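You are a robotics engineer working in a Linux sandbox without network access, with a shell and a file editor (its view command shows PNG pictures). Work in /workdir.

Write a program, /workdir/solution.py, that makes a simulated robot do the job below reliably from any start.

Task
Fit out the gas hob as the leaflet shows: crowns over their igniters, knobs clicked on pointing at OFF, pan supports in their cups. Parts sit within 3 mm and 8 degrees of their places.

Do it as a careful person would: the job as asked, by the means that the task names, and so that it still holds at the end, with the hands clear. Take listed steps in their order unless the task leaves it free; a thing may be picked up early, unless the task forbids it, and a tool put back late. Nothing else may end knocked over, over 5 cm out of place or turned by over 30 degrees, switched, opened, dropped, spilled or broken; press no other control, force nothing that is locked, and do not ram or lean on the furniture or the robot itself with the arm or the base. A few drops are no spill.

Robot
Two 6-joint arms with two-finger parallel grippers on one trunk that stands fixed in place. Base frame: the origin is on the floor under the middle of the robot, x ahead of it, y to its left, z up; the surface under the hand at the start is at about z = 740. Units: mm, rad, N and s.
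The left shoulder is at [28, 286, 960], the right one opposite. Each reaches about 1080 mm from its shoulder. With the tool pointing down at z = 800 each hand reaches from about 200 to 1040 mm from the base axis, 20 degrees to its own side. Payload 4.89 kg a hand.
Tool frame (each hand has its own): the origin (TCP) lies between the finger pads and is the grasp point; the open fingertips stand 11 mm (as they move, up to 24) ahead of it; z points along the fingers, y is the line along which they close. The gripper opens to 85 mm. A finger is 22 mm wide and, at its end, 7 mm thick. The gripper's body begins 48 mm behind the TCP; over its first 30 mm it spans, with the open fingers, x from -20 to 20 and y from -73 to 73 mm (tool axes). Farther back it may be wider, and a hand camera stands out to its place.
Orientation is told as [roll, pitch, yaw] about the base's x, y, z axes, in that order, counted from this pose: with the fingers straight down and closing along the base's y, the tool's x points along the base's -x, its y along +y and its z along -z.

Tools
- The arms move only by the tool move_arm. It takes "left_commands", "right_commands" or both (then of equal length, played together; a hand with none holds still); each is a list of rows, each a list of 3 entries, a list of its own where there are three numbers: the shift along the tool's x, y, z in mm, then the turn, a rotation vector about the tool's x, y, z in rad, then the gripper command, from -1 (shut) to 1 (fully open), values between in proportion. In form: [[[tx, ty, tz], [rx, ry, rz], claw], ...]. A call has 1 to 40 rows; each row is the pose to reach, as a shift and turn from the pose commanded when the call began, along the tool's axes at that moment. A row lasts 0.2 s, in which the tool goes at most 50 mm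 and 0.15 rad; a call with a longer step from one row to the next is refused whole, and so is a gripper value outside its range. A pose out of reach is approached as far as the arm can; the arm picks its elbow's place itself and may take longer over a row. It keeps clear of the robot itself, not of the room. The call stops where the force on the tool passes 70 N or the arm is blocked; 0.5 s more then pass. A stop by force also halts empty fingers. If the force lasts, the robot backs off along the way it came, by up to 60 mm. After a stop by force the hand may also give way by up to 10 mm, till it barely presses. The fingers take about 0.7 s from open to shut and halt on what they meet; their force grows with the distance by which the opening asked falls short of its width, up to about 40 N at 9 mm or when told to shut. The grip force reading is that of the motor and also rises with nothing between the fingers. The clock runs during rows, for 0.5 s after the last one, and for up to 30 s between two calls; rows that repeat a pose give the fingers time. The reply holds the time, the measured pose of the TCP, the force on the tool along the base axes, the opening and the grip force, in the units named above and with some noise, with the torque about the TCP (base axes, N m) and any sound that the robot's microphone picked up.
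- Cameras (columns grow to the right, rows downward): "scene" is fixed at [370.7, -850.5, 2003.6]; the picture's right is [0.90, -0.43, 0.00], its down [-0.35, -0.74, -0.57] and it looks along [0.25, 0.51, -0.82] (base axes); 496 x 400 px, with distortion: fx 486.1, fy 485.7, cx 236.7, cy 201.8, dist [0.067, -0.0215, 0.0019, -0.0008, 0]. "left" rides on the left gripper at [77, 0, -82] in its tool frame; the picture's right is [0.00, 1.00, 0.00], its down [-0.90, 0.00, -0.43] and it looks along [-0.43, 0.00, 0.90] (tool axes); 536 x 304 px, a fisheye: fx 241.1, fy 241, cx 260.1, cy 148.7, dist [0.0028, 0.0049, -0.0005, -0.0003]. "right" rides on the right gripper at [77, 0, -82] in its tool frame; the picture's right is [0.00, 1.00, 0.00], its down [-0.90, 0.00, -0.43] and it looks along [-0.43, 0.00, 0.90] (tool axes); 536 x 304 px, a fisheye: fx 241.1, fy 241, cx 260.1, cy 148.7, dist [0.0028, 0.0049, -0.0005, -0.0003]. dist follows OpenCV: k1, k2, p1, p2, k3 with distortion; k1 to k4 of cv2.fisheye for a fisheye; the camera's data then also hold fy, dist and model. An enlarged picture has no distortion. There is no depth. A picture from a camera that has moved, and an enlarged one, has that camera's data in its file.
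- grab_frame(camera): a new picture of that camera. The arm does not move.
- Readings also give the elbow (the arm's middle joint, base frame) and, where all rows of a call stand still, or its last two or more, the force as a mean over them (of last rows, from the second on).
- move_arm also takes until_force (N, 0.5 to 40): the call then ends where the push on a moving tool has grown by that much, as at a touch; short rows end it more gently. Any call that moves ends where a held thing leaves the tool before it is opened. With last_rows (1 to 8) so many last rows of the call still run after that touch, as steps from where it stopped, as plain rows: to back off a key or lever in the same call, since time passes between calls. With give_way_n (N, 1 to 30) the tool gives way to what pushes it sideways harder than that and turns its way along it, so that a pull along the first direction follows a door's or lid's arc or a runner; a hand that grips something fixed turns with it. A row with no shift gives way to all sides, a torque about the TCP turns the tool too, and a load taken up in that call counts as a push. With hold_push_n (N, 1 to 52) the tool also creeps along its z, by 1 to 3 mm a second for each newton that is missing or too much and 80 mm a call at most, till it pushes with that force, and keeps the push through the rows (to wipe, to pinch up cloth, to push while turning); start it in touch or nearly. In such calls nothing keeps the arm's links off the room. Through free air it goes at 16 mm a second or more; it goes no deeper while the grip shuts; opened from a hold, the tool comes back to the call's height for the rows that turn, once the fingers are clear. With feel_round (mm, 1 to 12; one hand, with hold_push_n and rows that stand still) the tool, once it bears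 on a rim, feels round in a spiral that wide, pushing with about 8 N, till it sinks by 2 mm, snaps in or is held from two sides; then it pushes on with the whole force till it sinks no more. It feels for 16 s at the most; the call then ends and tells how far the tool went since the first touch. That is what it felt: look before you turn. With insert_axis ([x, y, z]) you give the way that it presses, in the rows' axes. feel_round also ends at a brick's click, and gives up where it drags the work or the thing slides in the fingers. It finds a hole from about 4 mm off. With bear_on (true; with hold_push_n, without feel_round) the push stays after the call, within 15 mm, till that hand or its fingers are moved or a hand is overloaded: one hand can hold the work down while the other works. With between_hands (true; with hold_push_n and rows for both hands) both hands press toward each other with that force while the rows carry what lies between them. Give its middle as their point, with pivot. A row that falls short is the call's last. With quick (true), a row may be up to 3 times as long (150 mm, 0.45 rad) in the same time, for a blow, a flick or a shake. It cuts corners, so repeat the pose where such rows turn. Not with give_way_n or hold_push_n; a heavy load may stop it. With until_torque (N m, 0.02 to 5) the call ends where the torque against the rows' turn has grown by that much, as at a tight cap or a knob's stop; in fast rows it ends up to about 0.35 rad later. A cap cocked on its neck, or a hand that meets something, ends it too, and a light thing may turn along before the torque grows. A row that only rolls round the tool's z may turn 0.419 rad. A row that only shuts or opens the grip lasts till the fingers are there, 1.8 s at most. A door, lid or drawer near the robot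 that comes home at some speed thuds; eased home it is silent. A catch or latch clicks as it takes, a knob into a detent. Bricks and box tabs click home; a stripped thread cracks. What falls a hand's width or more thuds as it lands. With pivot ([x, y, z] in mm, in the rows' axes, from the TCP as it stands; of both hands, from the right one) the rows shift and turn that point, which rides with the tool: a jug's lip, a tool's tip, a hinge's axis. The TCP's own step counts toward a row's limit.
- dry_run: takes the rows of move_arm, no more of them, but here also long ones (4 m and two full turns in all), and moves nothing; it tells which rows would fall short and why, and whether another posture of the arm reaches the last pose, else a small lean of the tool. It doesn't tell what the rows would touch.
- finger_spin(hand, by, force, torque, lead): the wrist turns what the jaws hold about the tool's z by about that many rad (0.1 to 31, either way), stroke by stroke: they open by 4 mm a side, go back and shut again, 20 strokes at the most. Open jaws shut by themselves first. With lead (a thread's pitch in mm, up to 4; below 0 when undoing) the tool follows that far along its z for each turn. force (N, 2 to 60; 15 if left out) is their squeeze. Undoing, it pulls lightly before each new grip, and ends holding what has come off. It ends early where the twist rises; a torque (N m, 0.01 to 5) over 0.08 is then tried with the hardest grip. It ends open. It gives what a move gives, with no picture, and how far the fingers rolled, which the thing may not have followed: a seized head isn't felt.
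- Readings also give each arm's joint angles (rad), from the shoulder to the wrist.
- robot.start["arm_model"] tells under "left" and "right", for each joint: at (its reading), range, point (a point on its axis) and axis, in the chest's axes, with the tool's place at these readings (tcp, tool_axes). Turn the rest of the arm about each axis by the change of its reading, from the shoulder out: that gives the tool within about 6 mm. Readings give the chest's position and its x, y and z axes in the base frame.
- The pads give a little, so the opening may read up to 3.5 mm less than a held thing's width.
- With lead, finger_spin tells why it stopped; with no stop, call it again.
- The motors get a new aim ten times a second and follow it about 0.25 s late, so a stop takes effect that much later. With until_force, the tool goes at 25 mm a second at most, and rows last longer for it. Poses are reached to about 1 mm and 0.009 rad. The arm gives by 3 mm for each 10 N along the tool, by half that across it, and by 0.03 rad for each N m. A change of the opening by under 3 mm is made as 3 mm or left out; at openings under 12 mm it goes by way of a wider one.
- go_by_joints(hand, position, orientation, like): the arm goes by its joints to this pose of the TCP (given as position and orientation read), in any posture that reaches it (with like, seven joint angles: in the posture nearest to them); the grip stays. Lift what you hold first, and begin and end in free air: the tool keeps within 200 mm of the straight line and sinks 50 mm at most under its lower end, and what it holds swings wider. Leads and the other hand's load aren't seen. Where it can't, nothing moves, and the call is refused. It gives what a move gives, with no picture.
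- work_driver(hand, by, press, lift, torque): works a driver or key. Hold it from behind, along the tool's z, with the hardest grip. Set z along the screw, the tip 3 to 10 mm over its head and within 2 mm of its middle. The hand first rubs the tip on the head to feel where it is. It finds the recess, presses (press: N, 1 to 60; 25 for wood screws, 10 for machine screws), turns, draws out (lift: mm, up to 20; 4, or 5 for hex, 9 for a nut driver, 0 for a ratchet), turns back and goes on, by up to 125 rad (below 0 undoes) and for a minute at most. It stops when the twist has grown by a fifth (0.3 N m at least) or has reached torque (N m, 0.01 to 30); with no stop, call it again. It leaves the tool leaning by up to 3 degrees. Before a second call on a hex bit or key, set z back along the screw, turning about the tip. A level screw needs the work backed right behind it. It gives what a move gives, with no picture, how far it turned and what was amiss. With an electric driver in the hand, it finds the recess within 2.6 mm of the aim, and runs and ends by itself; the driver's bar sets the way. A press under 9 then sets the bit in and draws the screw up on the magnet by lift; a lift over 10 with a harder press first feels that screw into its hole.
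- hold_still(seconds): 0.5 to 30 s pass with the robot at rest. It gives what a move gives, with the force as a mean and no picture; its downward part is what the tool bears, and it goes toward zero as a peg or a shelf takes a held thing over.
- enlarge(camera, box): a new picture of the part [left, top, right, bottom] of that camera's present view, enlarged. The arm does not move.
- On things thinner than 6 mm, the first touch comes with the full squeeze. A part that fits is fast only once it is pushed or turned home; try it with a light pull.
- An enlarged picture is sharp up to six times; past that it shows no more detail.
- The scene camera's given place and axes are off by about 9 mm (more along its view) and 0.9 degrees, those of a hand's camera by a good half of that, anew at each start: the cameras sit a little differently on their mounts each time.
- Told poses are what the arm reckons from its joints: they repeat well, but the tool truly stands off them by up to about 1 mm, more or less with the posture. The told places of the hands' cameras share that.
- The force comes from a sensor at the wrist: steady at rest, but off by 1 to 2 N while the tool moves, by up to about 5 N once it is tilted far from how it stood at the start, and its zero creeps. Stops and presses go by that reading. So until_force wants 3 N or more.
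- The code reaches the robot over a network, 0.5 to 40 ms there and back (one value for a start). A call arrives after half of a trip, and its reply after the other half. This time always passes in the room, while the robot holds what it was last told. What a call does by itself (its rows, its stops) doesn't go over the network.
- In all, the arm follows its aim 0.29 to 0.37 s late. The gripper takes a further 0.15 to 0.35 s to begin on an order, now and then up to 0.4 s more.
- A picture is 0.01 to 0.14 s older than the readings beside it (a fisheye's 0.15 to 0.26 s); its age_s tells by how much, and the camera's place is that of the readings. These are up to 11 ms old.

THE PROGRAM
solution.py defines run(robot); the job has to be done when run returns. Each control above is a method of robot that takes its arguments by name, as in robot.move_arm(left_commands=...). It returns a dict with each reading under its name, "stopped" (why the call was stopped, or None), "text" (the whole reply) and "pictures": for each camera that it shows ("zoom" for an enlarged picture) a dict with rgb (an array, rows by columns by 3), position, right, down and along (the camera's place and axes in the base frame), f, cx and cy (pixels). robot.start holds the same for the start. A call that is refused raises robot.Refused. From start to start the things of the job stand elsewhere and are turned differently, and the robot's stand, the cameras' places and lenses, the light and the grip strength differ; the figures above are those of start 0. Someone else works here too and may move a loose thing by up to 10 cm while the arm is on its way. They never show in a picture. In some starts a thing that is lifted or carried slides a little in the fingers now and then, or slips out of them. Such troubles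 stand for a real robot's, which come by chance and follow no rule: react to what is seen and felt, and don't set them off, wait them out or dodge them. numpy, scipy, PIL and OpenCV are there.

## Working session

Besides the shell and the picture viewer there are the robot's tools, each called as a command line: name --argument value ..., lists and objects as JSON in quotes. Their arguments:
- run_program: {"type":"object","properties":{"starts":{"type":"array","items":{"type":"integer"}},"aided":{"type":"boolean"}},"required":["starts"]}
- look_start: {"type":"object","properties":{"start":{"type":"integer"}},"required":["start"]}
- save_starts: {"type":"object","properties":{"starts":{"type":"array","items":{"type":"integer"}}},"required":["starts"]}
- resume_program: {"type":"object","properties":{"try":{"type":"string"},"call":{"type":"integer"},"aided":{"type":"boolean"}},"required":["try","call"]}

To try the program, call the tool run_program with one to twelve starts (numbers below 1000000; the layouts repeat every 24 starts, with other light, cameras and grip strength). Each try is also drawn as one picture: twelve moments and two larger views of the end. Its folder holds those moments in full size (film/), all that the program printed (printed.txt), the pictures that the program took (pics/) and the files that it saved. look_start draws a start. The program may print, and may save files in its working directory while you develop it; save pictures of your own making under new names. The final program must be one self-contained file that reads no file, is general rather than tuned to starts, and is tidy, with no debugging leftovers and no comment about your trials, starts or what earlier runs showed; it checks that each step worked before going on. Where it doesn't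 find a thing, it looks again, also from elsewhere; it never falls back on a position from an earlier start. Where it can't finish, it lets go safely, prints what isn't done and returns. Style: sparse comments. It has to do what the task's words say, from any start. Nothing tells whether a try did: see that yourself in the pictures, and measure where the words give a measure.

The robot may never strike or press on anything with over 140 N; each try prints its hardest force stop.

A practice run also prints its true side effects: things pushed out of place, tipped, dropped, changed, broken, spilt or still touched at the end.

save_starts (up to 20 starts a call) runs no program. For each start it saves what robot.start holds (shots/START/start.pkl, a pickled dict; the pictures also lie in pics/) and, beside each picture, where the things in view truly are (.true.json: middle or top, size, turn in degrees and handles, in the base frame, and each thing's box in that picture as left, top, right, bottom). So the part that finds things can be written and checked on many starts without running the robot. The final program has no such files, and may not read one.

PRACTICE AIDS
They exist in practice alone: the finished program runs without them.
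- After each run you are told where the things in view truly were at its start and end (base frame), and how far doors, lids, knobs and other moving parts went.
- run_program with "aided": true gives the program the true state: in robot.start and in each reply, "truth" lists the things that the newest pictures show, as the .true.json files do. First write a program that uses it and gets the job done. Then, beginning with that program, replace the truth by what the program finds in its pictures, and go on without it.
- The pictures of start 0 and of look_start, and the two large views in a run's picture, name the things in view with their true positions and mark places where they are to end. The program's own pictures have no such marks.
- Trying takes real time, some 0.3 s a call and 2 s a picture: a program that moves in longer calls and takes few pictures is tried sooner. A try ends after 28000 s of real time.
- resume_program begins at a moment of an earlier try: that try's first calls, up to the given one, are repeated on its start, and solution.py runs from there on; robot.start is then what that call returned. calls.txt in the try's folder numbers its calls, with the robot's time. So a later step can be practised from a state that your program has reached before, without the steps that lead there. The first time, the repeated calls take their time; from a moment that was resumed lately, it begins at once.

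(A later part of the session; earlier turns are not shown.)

run_program --starts '[124,125,126,127,128,129,130,131,132,133,134,135]' --aided false

```text
start 124: the program ran to its end; ended at 831 s after 413 calls; force stops 0; side effects: none; picture: runs/037_start124/film.png
truly, at the start (base frame, mm): small burner crown middle [731.0, -176.0, 750.0], turned 9.0 degrees; small burner cap middle [845.0, -201.0, 747.0], turned -11.0 degrees; medium burner crown middle [721.0, -261.0, 750.0], turned -98.0 degrees; medium burner cap middle [881.0, -307.0, 747.0], turned 28.0 degrees; large burner crown middle [592.0, -402.0, 750.0], turned -79.0 degrees; large burner cap middle [840.0, -454.0, 747.0], turned -177.0 degrees; knob bezel middle [935.0, -227.0, 744.0], turned 11.0 degrees; knob bezel middle [1033.0, -312.0, 744.0], turned 89.0 degrees; knob bezel middle [938.0, -428.0, 744.0], turned -15.0 degrees; long pan support middle [678.0, 554.0, 763.0], turned 168.0 degrees; square pan support middle [556.0, -234.0, 763.0], turned -92.0 degrees; hob knob middle [894.0, 401.0, 754.0], turned -114.0 degrees; hob knob middle [1068.0, 394.0, 754.0], turned -8.0 degrees; hob knob middle [878.0, 605.0, 754.0], turned -135.0 degrees
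truly, at the end (base frame, mm): small burner crown middle [669.0, 223.0, 793.0], turned -90.0 degrees; small burner cap middle [676.0, 222.0, 803.0], turned 19.0 degrees; medium burner crown middle [845.0, 222.0, 793.0], turned -90.0 degrees; medium burner cap middle [852.0, 223.0, 803.0], turned 58.0 degrees; large burner crown middle [785.0, 7.0, 793.0], turned -90.0 degrees; large burner cap middle [792.0, 7.0, 803.0], turned -147.0 degrees; knob bezel middle [540.0, 190.0, 786.0], turned 36.0 degrees; knob bezel middle [540.0, 40.0, 786.0], turned -82.0 degrees; knob bezel middle [540.0, 114.0, 786.0], turned 26.0 degrees; long pan support middle [765.0, 222.0, 805.0], turned 90.0 degrees; square pan support middle [792.0, 7.0, 805.0], turned -90.0 degrees; hob knob middle [540.0, 115.0, 808.0], turned -90.0 degrees; hob knob middle [540.0, 40.0, 808.0], turned -90.0 degrees; hob knob middle [540.0, 190.0, 808.0], turned -90.0 degrees
The hob is fitted out.

start 125: the program ran to its end; ended at 836 s after 420 calls; force stops 0; side effects: none; picture: runs/037_start125/film.png
truly, at the start (base frame, mm): small burner crown middle [741.0, -317.0, 750.0], turned -51.0 degrees; small burner cap middle [1003.0, -500.0, 747.0], turned 97.0 degrees; medium burner crown middle [744.0, -407.0, 750.0], turned -6.0 degrees; medium burner cap middle [844.0, -296.0, 747.0], turned -97.0 degrees; large burner crown middle [835.0, -533.0, 750.0], turned 59.0 degrees; large burner cap middle [1059.0, -349.0, 747.0], turned 20.0 degrees; knob bezel middle [601.0, -283.0, 744.0], turned 0.0 degrees; knob bezel middle [825.0, -433.0, 744.0], turned -1.0 degrees; knob bezel middle [920.0, -307.0, 744.0], turned 45.0 degrees; long pan support middle [646.0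, 461.0, 763.0], turned -167.0 degrees; square pan support middle [582.0, -451.0, 763.0], turned -168.0 degrees; hob knob middle [1000.0, 303.0, 754.0], turned -80.0 degrees; hob knob middle [890.0, 468.0, 754.0], turned 101.0 degrees; hob knob middle [883.0, 579.0, 754.0], turned 24.0 degrees
truly, at the end (base frame, mm): small burner crown middle [669.0, 123.0, 793.0], turned -90.0 degrees; small burner cap middle [676.0, 122.0, 803.0], turned 137.0 degrees; medium burner crown middle [844.0, 122.0, 793.0], turned -91.0 degrees; medium burner cap middle [851.0, 122.0, 803.0], turned -77.0 degrees; large burner crown middle [785.0, -94.0, 793.0], turned -90.0 degrees; large burner cap middle [793.0, -94.0, 803.0], turned 40.0 degrees; knob bezel middle [540.0, 90.0, 786.0], turned 8.0 degrees; knob bezel middle [540.0, 15.0, 786.0], turned 31.0 degrees; knob bezel middle [540.0, -60.0, 786.0], turned 75.0 degrees; long pan support middle [765.0, 123.0, 805.0], turned 90.0 degrees; square pan support middle [792.0, -93.0, 805.0], turned -180.0 degrees; hob knob middle [540.0, -60.0, 808.0], turned -90.0 degrees; hob knob middle [540.0, 15.0, 808.0], turned -90.0 degrees; hob knob middle [540.0, 90.0, 808.0], turned -90.0 degrees
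The hob is fitted out.

start 126: the program ran to its end; ended at 770 s after 411 calls; force stops 0; side effects: none; picture: runs/037_start126/film.png
truly, at the start (base frame, mm): small burner crown middle [790.0, -170.0, 750.0], turned 83.0 degrees; small burner cap middle [865.0, -197.0, 747.0], turned 162.0 degrees; medium burner crown middle [758.0, -302.0, 750.0], turned -95.0 degrees; medium burner cap middle [1044.0, -304.0, 747.0], turned -61.0 degrees; large burner crown middle [736.0, -435.0, 750.0], turned -174.0 degrees; large burner cap middle [890.0, -318.0, 747.0], turned -162.0 degrees; knob bezel middle [975.0, -449.0, 744.0], turned -97.0 degrees; knob bezel middle [952.0, -207.0, 744.0], turned -122.0 degrees; knob bezel middle [914.0, -474.0, 744.0], turned 10.0 degrees; long pan support middle [625.0, 553.0, 763.0], turned -155.0 degrees; square pan support middle [567.0, -290.0, 763.0], turned -98.0 degrees; hob knob middle [961.0, 453.0, 754.0], turned 116.0 degrees; hob knob middle [891.0, 515.0, 754.0], turned -180.0 degrees; hob knob middle [1025.0, 546.0, 754.0], turned 6.0 degrees
truly, at the end (base frame, mm): small burner crown middle [670.0, 224.0, 793.0], turned -90.0 degrees; small burner cap middle [677.0, 224.0, 803.0], turned 122.0 degrees; medium burner crown middle [845.0, 223.0, 793.0], turned -90.0 degrees; medium burner cap middle [852.0, 223.0, 803.0], turned -31.0 degrees; large burner crown middle [784.0, 7.0, 793.0], turned -90.0 degrees; large burner cap middle [791.0, 6.0, 803.0], turned -143.0 degrees; knob bezel middle [540.0, 40.0, 786.0], turned -59.0 degrees; knob bezel middle [540.0, 115.0, 786.0], turned -90.0 degrees; knob bezel middle [540.0, 190.0, 786.0], turned 60.0 degrees; long pan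 support middle [765.0, 223.0, 805.0], turned 90.0 degrees; square pan support middle [792.0, 7.0, 805.0], turned -90.0 degrees; hob knob middle [540.0, 115.0, 808.0], turned -90.0 degrees; hob knob middle [540.0, 190.0, 808.0], turned -90.0 degrees; hob knob middle [540.0, 40.0, 808.0], turned -90.0 degrees
The hob is fitted out.

start 127: the program ran to its end; ended at 771 s after 410 calls; force stops 0; side effects: none; picture: runs/037_start127/film.png
truly, at the start (base frame, mm): small burner crown middle [740.0, -209.0, 750.0], turned 110.0 degrees; small burner cap middle [848.0, -204.0, 747.0], turned -154.0 degrees; medium burner crown middle [757.0, -300.0, 750.0], turned -6.0 degrees; medium burner cap middle [1053.0, -267.0, 747.0], turned 106.0 degrees; large burner crown middle [738.0, -396.0, 750.0], turned -75.0 degrees; large burner cap middle [1014.0, -499.0, 747.0], turned -166.0 degrees; knob bezel middle [924.0, -237.0, 744.0], turned 155.0 degrees; knob bezel middle [825.0, -371.0, 744.0], turned -177.0 degrees; knob bezel middle [888.0, -333.0, 744.0], turned -91.0 degrees; long pan support middle [642.0, 477.0, 763.0], turned -93.0 degrees; square pan support middle [546.0, -306.0, 763.0], turned 81.0 degrees; hob knob middle [935.0, 356.0, 754.0], turned 72.0 degrees; hob knob middle [902.0, 416.0, 754.0], turned -155.0 degrees; hob knob middle [764.0, 617.0, 754.0], turned 173.0 degrees
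truly, at the end (base frame, mm): small burner crown middle [670.0, 173.0, 793.0], turned -90.0 degrees; small burner cap middle [677.0, 173.0, 803.0], turned 156.0 degrees; medium burner crown middle [845.0, 173.0, 793.0], turned -90.0 degrees; medium burner cap middle [852.0, 173.0, 803.0], turned 132.0 degrees; large burner crown middle [785.0, -43.0, 793.0], turned -90.0 degrees; large burner cap middle [791.0, -43.0, 803.0], turned -137.0 degrees; knob bezel middle [540.0, -11.0, 786.0], turned 135.0 degrees; knob bezel middle [540.0, 140.0, 786.0], turned -137.0 degrees; knob bezel middle [540.0, 65.0, 786.0], turned -61.0 degrees; long pan support middle [765.0, 172.0, 805.0], turned -90.0 degrees; square pan support middle [792.0, -43.0, 805.0], turned 90.0 degrees; hob knob middle [540.0, -10.0, 808.0], turned -90.0 degrees; hob knob middle [540.0, 65.0, 808.0], turned -90.0 degrees; hob knob middle [540.0, 140.0, 808.0], turned -90.0 degrees
The hob is fitted out.

start 128: the program ran to its end; ended at 813 s after 409 calls; force stops 0; side effects: none; picture: runs/037_start128/film.png
truly, at the start (base frame, mm): small burner crown middle [712.0, -226.0, 750.0], turned -170.0 degrees; small burner cap middle [892.0, -289.0, 747.0], turned 131.0 degrees; medium burner crown middle [726.0, -318.0, 750.0], turned -130.0 degrees; medium burner cap middle [989.0, -282.0, 747.0], turned -103.0 degrees; large burner crown middle [724.0, -438.0, 750.0], turned 131.0 degrees; large burner cap middle [857.0, -410.0, 747.0], turned -79.0 degrees; knob bezel middle [804.0, -227.0, 744.0], turned 62.0 degrees; knob bezel middle [1062.0, -193.0, 744.0], turned -1.0 degrees; knob bezel middle [974.0, -389.0, 744.0], turned 83.0 degrees; long pan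 support middle [634.0, 454.0, 763.0], turned -88.0 degrees; square pan support middle [560.0, -405.0, 763.0], turned 175.0 degrees; hob knob middle [870.0, 361.0, 754.0], turned -68.0 degrees; hob knob middle [951.0, 443.0, 754.0], turned -90.0 degrees; hob knob middle [966.0, 542.0, 754.0], turned -103.0 degrees
truly, at the end (base frame, mm): small burner crown middle [670.0, 173.0, 793.0], turned -90.0 degrees; small burner cap middle [677.0, 173.0, 803.0], turned 161.0 degrees; medium burner crown middle [845.0, 173.0, 793.0], turned -90.0 degrees; medium burner cap middle [852.0, 173.0, 803.0], turned -114.0 degrees; large burner crown middle [784.0, -43.0, 793.0], turned -90.0 degrees; large burner cap middle [791.0, -43.0, 803.0], turned -50.0 degrees; knob bezel middle [540.0, 140.0, 786.0], turned 22.0 degrees; knob bezel middle [540.0, -10.0, 786.0], turned -162.0 degrees; knob bezel middle [540.0, 65.0, 786.0], turned 123.0 degrees; long pan support middle [765.0, 173.0, 805.0], turned -90.0 degrees; square pan support middle [792.0, -43.0, 805.0], turned -180.0 degrees; hob knob middle [540.0, 140.0, 808.0], turned -90.0 degrees; hob knob middle [540.0, 65.0, 808.0], turned -90.0 degrees; hob knob middle [540.0, -10.0, 808.0], turned -90.0 degrees
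The hob is fitted out.

start 129: the program ran to its end; ended at 774 s after 403 calls; force stops 0; side effects: none; picture: runs/037_start129/film.png
truly, at the start (base frame, mm): small burner crown middle [815.0, -296.0, 750.0], turned -107.0 degrees; small burner cap middle [1104.0, -389.0, 747.0], turned 109.0 degrees; medium burner crown middle [706.0, -361.0, 750.0], turned -114.0 degrees; medium burner cap middle [914.0, -270.0, 747.0], turned 180.0 degrees; large burner crown middle [848.0, -511.0, 750.0], turned -61.0 degrees; large burner cap middle [969.0, -545.0, 747.0], turned -113.0 degrees; knob bezel middle [903.0, -405.0, 744.0], turned 139.0 degrees; knob bezel middle [823.0, -379.0, 744.0], turned -113.0 degrees; knob bezel middle [661.0, -536.0, 744.0], turned 176.0 degrees; long pan support middle [666.0, 369.0, 763.0], turned -88.0 degrees; square pan support middle [556.0, -364.0, 763.0], turned -89.0 degrees; hob knob middle [882.0, 306.0, 754.0], turned 134.0 degrees; hob knob middle [939.0, 387.0, 754.0], turned 113.0 degrees; hob knob middle [975.0, 478.0, 754.0], turned 55.0 degrees
truly, at the end (base frame, mm): small burner crown middle [670.0, 123.0, 793.0], turned -90.0 degrees; small burner cap middle [678.0, 123.0, 803.0], turned -142.0 degrees; medium burner crown middle [845.0, 123.0, 793.0], turned -90.0 degrees; medium burner cap middle [852.0, 122.0, 803.0], turned 170.0 degrees; large burner crown middle [784.0, -93.0, 793.0], turned -90.0 degrees; large burner cap middle [791.0, -93.0, 803.0], turned -4.0 degrees; knob bezel middle [540.0, -60.0, 786.0], turned 179.0 degrees; knob bezel middle [540.0, 15.0, 786.0], turned -73.0 degrees; knob bezel middle [540.0, 90.0, 786.0], turned -123.0 degrees; long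 pan support middle [765.0, 123.0, 805.0], turned -90.0 degrees; square pan support middle [792.0, -94.0, 805.0], turned -90.0 degrees; hob knob middle [540.0, 90.0, 808.0], turned -90.0 degrees; hob knob middle [540.0, 15.0, 808.0], turned -90.0 degrees; hob knob middle [540.0, -60.0, 808.0], turned -90.0 degrees
The hob is fitted out.

start 130: the program ran to its end; ended at 741 s after 381 calls; force stops 0; side effects: none; picture: runs/037_start130/film.png
truly, at the start (base frame, mm): small burner crown middle [792.0, -340.0, 750.0], turned -67.0 degrees; small burner cap middle [549.0, -543.0, 747.0], turned -177.0 degrees; medium burner crown middle [748.0, -441.0, 750.0], turned -176.0 degrees; medium burner cap middle [963.0, -372.0, 747.0], turned -2.0 degrees; large burner crown middle [798.0, -563.0, 750.0], turned -50.0 degrees; large burner cap middle [968.0, -568.0, 747.0], turned -69.0 degrees; knob bezel middle [1078.0, -388.0, 744.0], turned 144.0 degrees; knob bezel middle [978.0, -474.0, 744.0], turned -41.0 degrees; knob bezel middle [870.0, -346.0, 744.0], turned 94.0 degrees; long pan support middle [640.0, 328.0, 763.0], turned -93.0 degrees; square pan support middle [595.0, -407.0, 763.0], turned -92.0 degrees; hob knob middle [888.0, 262.0, 754.0], turned -74.0 degrees; hob knob middle [1046.0, 300.0, 754.0], turned 90.0 degrees; hob knob middle [908.0, 416.0, 754.0], turned -110.0 degrees
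truly, at the end (base frame, mm): small burner crown middle [670.0, 73.0, 793.0], turned -90.0 degrees; small burner cap middle [676.0, 72.0, 803.0], turned -68.0 degrees; medium burner crown middle [845.0, 73.0, 793.0], turned -90.0 degrees; medium burner cap middle [852.0, 72.0, 803.0], turned 28.0 degrees; large burner crown middle [784.0, -143.0, 793.0], turned -90.0 degrees; large burner cap middle [791.0, -143.0, 803.0], turned -39.0 degrees; knob bezel middle [540.0, -110.0, 786.0], turned -59.0 degrees; knob bezel middle [540.0, -35.0, 786.0], turned -1.0 degrees; knob bezel middle [540.0, 40.0, 786.0], turned 122.0 degrees; long pan support middle [765.0, 73.0, 805.0], turned -90.0 degrees; square pan support middle [792.0, -143.0, 805.0], turned -90.0 degrees; hob knob middle [540.0, 40.0, 808.0], turned -90.0 degrees; hob knob middle [540.0, -110.0, 808.0], turned -90.0 degrees; hob knob middle [540.0, -35.0, 808.0], turned -90.0 degrees
The hob is fitted out.

start 131: the program ran to its end; ended at 874 s after 465 calls; force stops 0; side effects: none; picture: runs/037_start131/film.png
truly, at the start (base frame, mm): small burner crown middle [725.0, -238.0, 750.0], turned -76.0 degrees; small burner cap middle [818.0, -226.0, 747.0], turned -81.0 degrees; medium burner crown middle [729.0, -314.0, 750.0], turned -125.0 degrees; medium burner cap middle [831.0, -311.0, 747.0], turned -162.0 degrees; large burner crown middle [758.0, -434.0, 750.0], turned -124.0 degrees; large burner cap middle [1006.0, -328.0, 747.0], turned 123.0 degrees; knob bezel middle [885.0, -233.0, 744.0], turned -177.0 degrees; knob bezel middle [869.0, -485.0, 744.0], turned 64.0 degrees; knob bezel middle [626.0, -442.0, 744.0], turned 100.0 degrees; long pan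 support middle [647.0, 441.0, 763.0], turned -95.0 degrees; square pan support middle [572.0, -300.0, 763.0], turned -90.0 degrees; hob knob middle [999.0, 373.0, 754.0], turned -76.0 degrees; hob knob middle [1026.0, 468.0, 754.0], turned -97.0 degrees; hob knob middle [859.0, 609.0, 754.0], turned 81.0 degrees
truly, at the end (base frame, mm): small burner crown middle [670.0, 173.0, 793.0], turned -90.0 degrees; small burner cap middle [676.0, 172.0, 803.0], turned 19.0 degrees; medium burner crown middle [845.0, 173.0, 793.0], turned -90.0 degrees; medium burner cap middle [852.0, 172.0, 803.0], turned -140.0 degrees; large burner crown middle [784.0, -43.0, 793.0], turned -90.0 degrees; large burner cap middle [792.0, -43.0, 803.0], turned 146.0 degrees; knob bezel middle [540.0, -10.0, 786.0], turned 163.0 degrees; knob bezel middle [540.0, 65.0, 786.0], turned 115.0 degrees; knob bezel middle [540.0, 140.0, 786.0], turned -161.0 degrees; long pan support middle [765.0, 173.0, 805.0], turned -90.0 degrees; square pan support middle [792.0, -43.0, 805.0], turned -90.0 degrees; hob knob middle [540.0, 65.0, 808.0], turned -90.0 degrees; hob knob middle [540.0, -10.0, 808.0], turned -90.0 degrees; hob knob middle [540.0, 140.0, 808.0], turned -90.0 degrees
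The hob is fitted out.

start 132: the program ran to its end; ended at 746 s after 415 calls; force stops 0; side effects: none; picture: runs/037_start132/film.png
truly, at the start (base frame, mm): small burner crown middle [607.0, 113.0, 750.0], turned 152.0 degrees; small burner cap middle [683.0, 80.0, 747.0], turned -67.0 degrees; medium burner crown middle [597.0, 12.0, 750.0], turned 94.0 degrees; medium burner cap middle [698.0, 3.0, 747.0], turned -85.0 degrees; large burner crown middle [525.0, -116.0, 750.0], turned 23.0 degrees; large burner cap middle [814.0, 64.0, 747.0], turned -117.0 degrees; knob bezel middle [976.0, 93.0, 744.0], turned 50.0 degrees; knob bezel middle [672.0, -99.0, 744.0], turned -150.0 degrees; knob bezel middle [857.0, -81.0, 744.0], turned -105.0 degrees; long pan support middle [507.0, 792.0, 763.0], turned -90.0 degrees; square pan support middle [411.0, 61.0, 763.0], turned -87.0 degrees; hob knob middle [805.0, 738.0, 754.0], turned 46.0 degrees; hob knob middle [854.0, 798.0, 754.0], turned -83.0 degrees; hob knob middle [718.0, 949.0, 754.0], turned -71.0 degrees
truly, at the end (base frame, mm): small burner crown middle [520.0, 523.0, 793.0], turned -90.0 degrees; small burner cap middle [527.0, 523.0, 803.0], turned -17.0 degrees; medium burner crown middle [694.0, 523.0, 793.0], turned -90.0 degrees; medium burner cap middle [702.0, 524.0, 803.0], turned -29.0 degrees; large burner crown middle [635.0, 307.0, 793.0], turned -90.0 degrees; large burner cap middle [643.0, 307.0, 803.0], turned -97.0 degrees; knob bezel middle [390.0, 340.0, 786.0], turned -100.0 degrees; knob bezel middle [390.0, 490.0, 786.0], turned -90.0 degrees; knob bezel middle [390.0, 415.0, 786.0], turned -86.0 degrees; long pan support middle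 [615.0, 522.0, 805.0], turned -90.0 degrees; square pan support middle [642.0, 308.0, 805.0], turned -90.0 degrees; hob knob middle [390.0, 415.0, 808.0], turned -90.0 degrees; hob knob middle [390.0, 340.0, 808.0], turned -90.0 degrees; hob knob middle [390.0, 490.0, 808.0], turned -90.0 degrees
The hob is fitted out.

start 133: the program ran to its end; ended at 871 s after 432 calls; force stops 0; side effects: none; picture: runs/037_start133/film.png
truly, at the start (base frame, mm): small burner crown middle [700.0, -296.0, 750.0], turned 37.0 degrees; small burner cap middle [720.0, -393.0, 747.0], turned 77.0 degrees; medium burner crown middle [804.0, -368.0, 750.0], turned -118.0 degrees; medium burner cap middle [917.0, -532.0, 747.0], turned -60.0 degrees; large burner crown middle [787.0, -549.0, 750.0], turned -59.0 degrees; large burner cap middle [1098.0, -221.0, 747.0], turned -87.0 degrees; knob bezel middle [951.0, -297.0, 744.0], turned 84.0 degrees; knob bezel middle [871.0, -278.0, 744.0], turned -36.0 degrees; knob bezel middle [1071.0, -340.0, 744.0], turned 65.0 degrees; long pan support middle [705.0, 413.0, 763.0], turned 96.0 degrees; square pan support middle [558.0, -366.0, 763.0], turned 178.0 degrees; hob knob middle [971.0, 281.0, 754.0], turned 51.0 degrees; hob knob middle [976.0, 390.0, 754.0], turned 68.0 degrees; hob knob middle [976.0, 481.0, 754.0], turned 179.0 degrees
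truly, at the end (base frame, mm): small burner crown middle [670.0, 124.0, 793.0], turned -90.0 degrees; small burner cap middle [677.0, 124.0, 803.0], turned 127.0 degrees; medium burner crown middle [845.0, 123.0, 793.0], turned -90.0 degrees; medium burner cap middle [853.0, 124.0, 803.0], turned -20.0 degrees; large burner crown middle [784.0, -93.0, 793.0], turned -90.0 degrees; large burner cap middle [792.0, -93.0, 803.0], turned -57.0 degrees; knob bezel middle [540.0, 15.0, 786.0], turned 115.0 degrees; knob bezel middle [540.0, 90.0, 786.0], turned 54.0 degrees; knob bezel middle [540.0, -60.0, 786.0], turned -46.0 degrees; long pan support middle [765.0, 123.0, 805.0], turned 90.0 degrees; square pan support middle [792.0, -93.0, 805.0], turned 180.0 degrees; hob knob middle [540.0, 90.0, 808.0], turned -90.0 degrees; hob knob middle [540.0, -60.0, 808.0], turned -90.0 degrees; hob knob middle [540.0, 15.0, 808.0], turned -90.0 degrees
The hob is fitted out.

start 134: the program ran to its end; ended at 833 s after 434 calls; force stops 0; side effects: none; picture: runs/037_start134/film.png
truly, at the start (base frame, mm): small burner crown middle [704.0, -322.0, 750.0], turned 28.0 degrees; small burner cap middle [803.0, -317.0, 747.0], turned 162.0 degrees; medium burner crown middle [719.0, -420.0, 750.0], turned -103.0 degrees; medium burner cap middle [822.0, -428.0, 747.0], turned -77.0 degrees; large burner crown middle [592.0, -605.0, 750.0], turned -49.0 degrees; large burner cap middle [814.0, -557.0, 747.0], turned 14.0 degrees; knob bezel middle [902.0, -401.0, 744.0], turned 161.0 degrees; knob bezel middle [991.0, -387.0, 744.0], turned 122.0 degrees; knob bezel middle [901.0, -482.0, 744.0], turned -125.0 degrees; long pan support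 middle [653.0, 357.0, 763.0], turned -93.0 degrees; square pan support middle [563.0, -433.0, 763.0], turned -88.0 degrees; hob knob middle [981.0, 306.0, 754.0], turned 152.0 degrees; hob knob middle [1003.0, 235.0, 754.0], turned 81.0 degrees; hob knob middle [923.0, 401.0, 754.0], turned -96.0 degrees
truly, at the end (base frame, mm): small burner crown middle [669.0, 73.0, 793.0], turned -90.0 degrees; small burner cap middle [677.0, 73.0, 803.0], turned -128.0 degrees; medium burner crown middle [845.0, 72.0, 793.0], turned -90.0 degrees; medium burner cap middle [851.0, 73.0, 803.0], turned -44.0 degrees; large burner crown middle [785.0, -143.0, 793.0], turned -90.0 degrees; large burner cap middle [792.0, -143.0, 803.0], turned 44.0 degrees; knob bezel middle [540.0, -35.0, 786.0], turned -158.0 degrees; knob bezel middle [540.0, -111.0, 786.0], turned 141.0 degrees; knob bezel middle [540.0, 40.0, 786.0], turned -85.0 degrees; long pan support middle [765.0, 73.0, 805.0], turned -90.0 degrees; square pan support middle [792.0, -143.0, 805.0], turned -90.0 degrees; hob knob middle [540.0, -35.0, 808.0], turned -90.0 degrees; hob knob middle [540.0, -110.0, 808.0], turned -90.0 degrees; hob knob middle [540.0, 40.0, 808.0], turned -90.0 degrees
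The hob is fitted out.

start 135: the program ran to its end; ended at 779 s after 414 calls; force stops 0; side effects: none; picture: runs/037_start135/film.png
truly, at the start (base frame, mm): small burner crown middle [753.0, -335.0, 750.0], turned 163.0 degrees; small burner cap middle [955.0, -305.0, 747.0], turned 50.0 degrees; medium burner crown middle [797.0, -462.0, 750.0], turned -5.0 degrees; medium burner cap middle [928.0, -392.0, 747.0], turned -90.0 degrees; large burner crown middle [743.0, -586.0, 750.0], turned -123.0 degrees; large burner cap middle [853.0, -606.0, 747.0], turned -107.0 degrees; knob bezel middle [1107.0, -288.0, 744.0], turned 153.0 degrees; knob bezel middle [842.0, -308.0, 744.0], turned -129.0 degrees; knob bezel middle [1040.0, -549.0, 744.0], turned -129.0 degrees; long pan support middle [656.0, 374.0, 763.0], turned -91.0 degrees; square pan support middle [561.0, -441.0, 763.0], turned -87.0 degrees; hob knob middle [973.0, 279.0, 754.0], turned -107.0 degrees; hob knob middle [916.0, 404.0, 754.0], turned -123.0 degrees; hob knob middle [879.0, 488.0, 754.0], turned -53.0 degrees
truly, at the end (base frame, mm): small burner crown middle [670.0, 72.0, 793.0], turned -90.0 degrees; small burner cap middle [677.0, 72.0, 803.0], turned 170.0 degrees; medium burner crown middle [844.0, 73.0, 793.0], turned -90.0 degrees; medium burner cap middle [851.0, 72.0, 803.0], turned -50.0 degrees; large burner crown middle [784.0, -143.0, 793.0], turned -90.0 degrees; large burner cap middle [791.0, -143.0, 803.0], turned -45.0 degrees; knob bezel middle [540.0, -111.0, 786.0], turned -47.0 degrees; knob bezel middle [540.0, 40.0, 786.0], turned -9.0 degrees; knob bezel middle [540.0, -35.0, 786.0], turned 71.0 degrees; long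 pan support middle [765.0, 73.0, 805.0], turned -90.0 degrees; square pan support middle [792.0, -144.0, 805.0], turned -90.0 degrees; hob knob middle [540.0, -110.0, 808.0], turned -90.0 degrees; hob knob middle [540.0, -35.0, 808.0], turned -90.0 degrees; hob knob middle [540.0, 40.0, 808.0], turned -90.0 degrees
The hob is fitted out.
```

View /workdir/runs/037_start131/film.png

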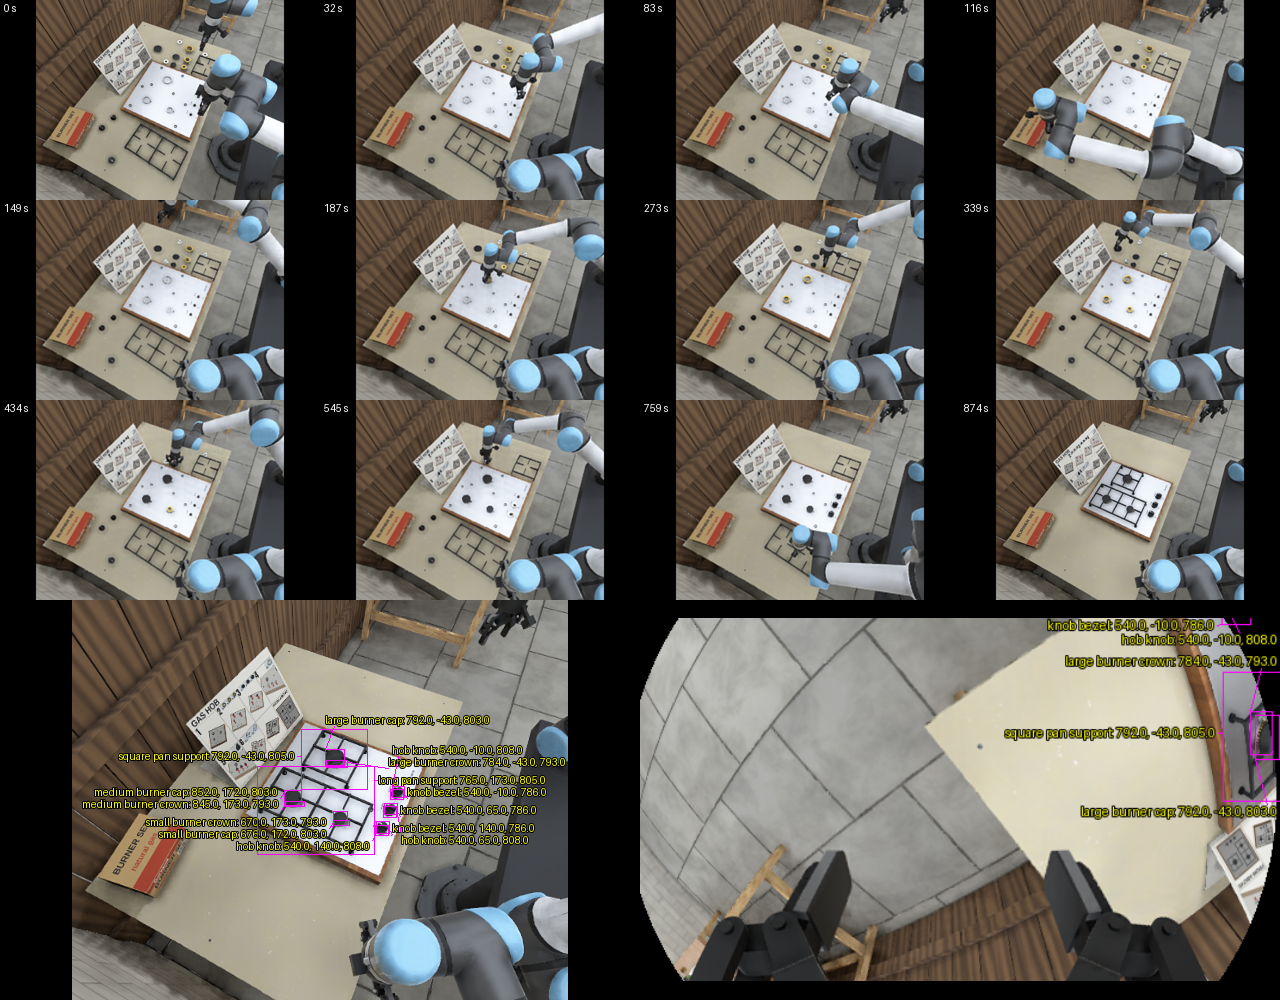

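```bash
cd /workdir; for d in runs/037_start*; do echo "== $d"; cat $d/printed.txt | head -20; done; cmp solution.py final_v3.py && echo same
```

```text
== runs/037_start124
The hob is fitted out.
== runs/037_start125
The hob is fitted out.
== runs/037_start126
The hob is fitted out.
== runs/037_start127
The hob is fitted out.
== runs/037_start128
The hob is fitted out.
== runs/037_start129
The hob is fitted out.
== runs/037_start130
The hob is fitted out.
== runs/037_start131
The hob is fitted out.
== runs/037_start132
The hob is fitted out.
== runs/037_start133
The hob is fitted out.
== runs/037_start134
The hob is fitted out.
== runs/037_start135
The hob is fitted out.
same
```

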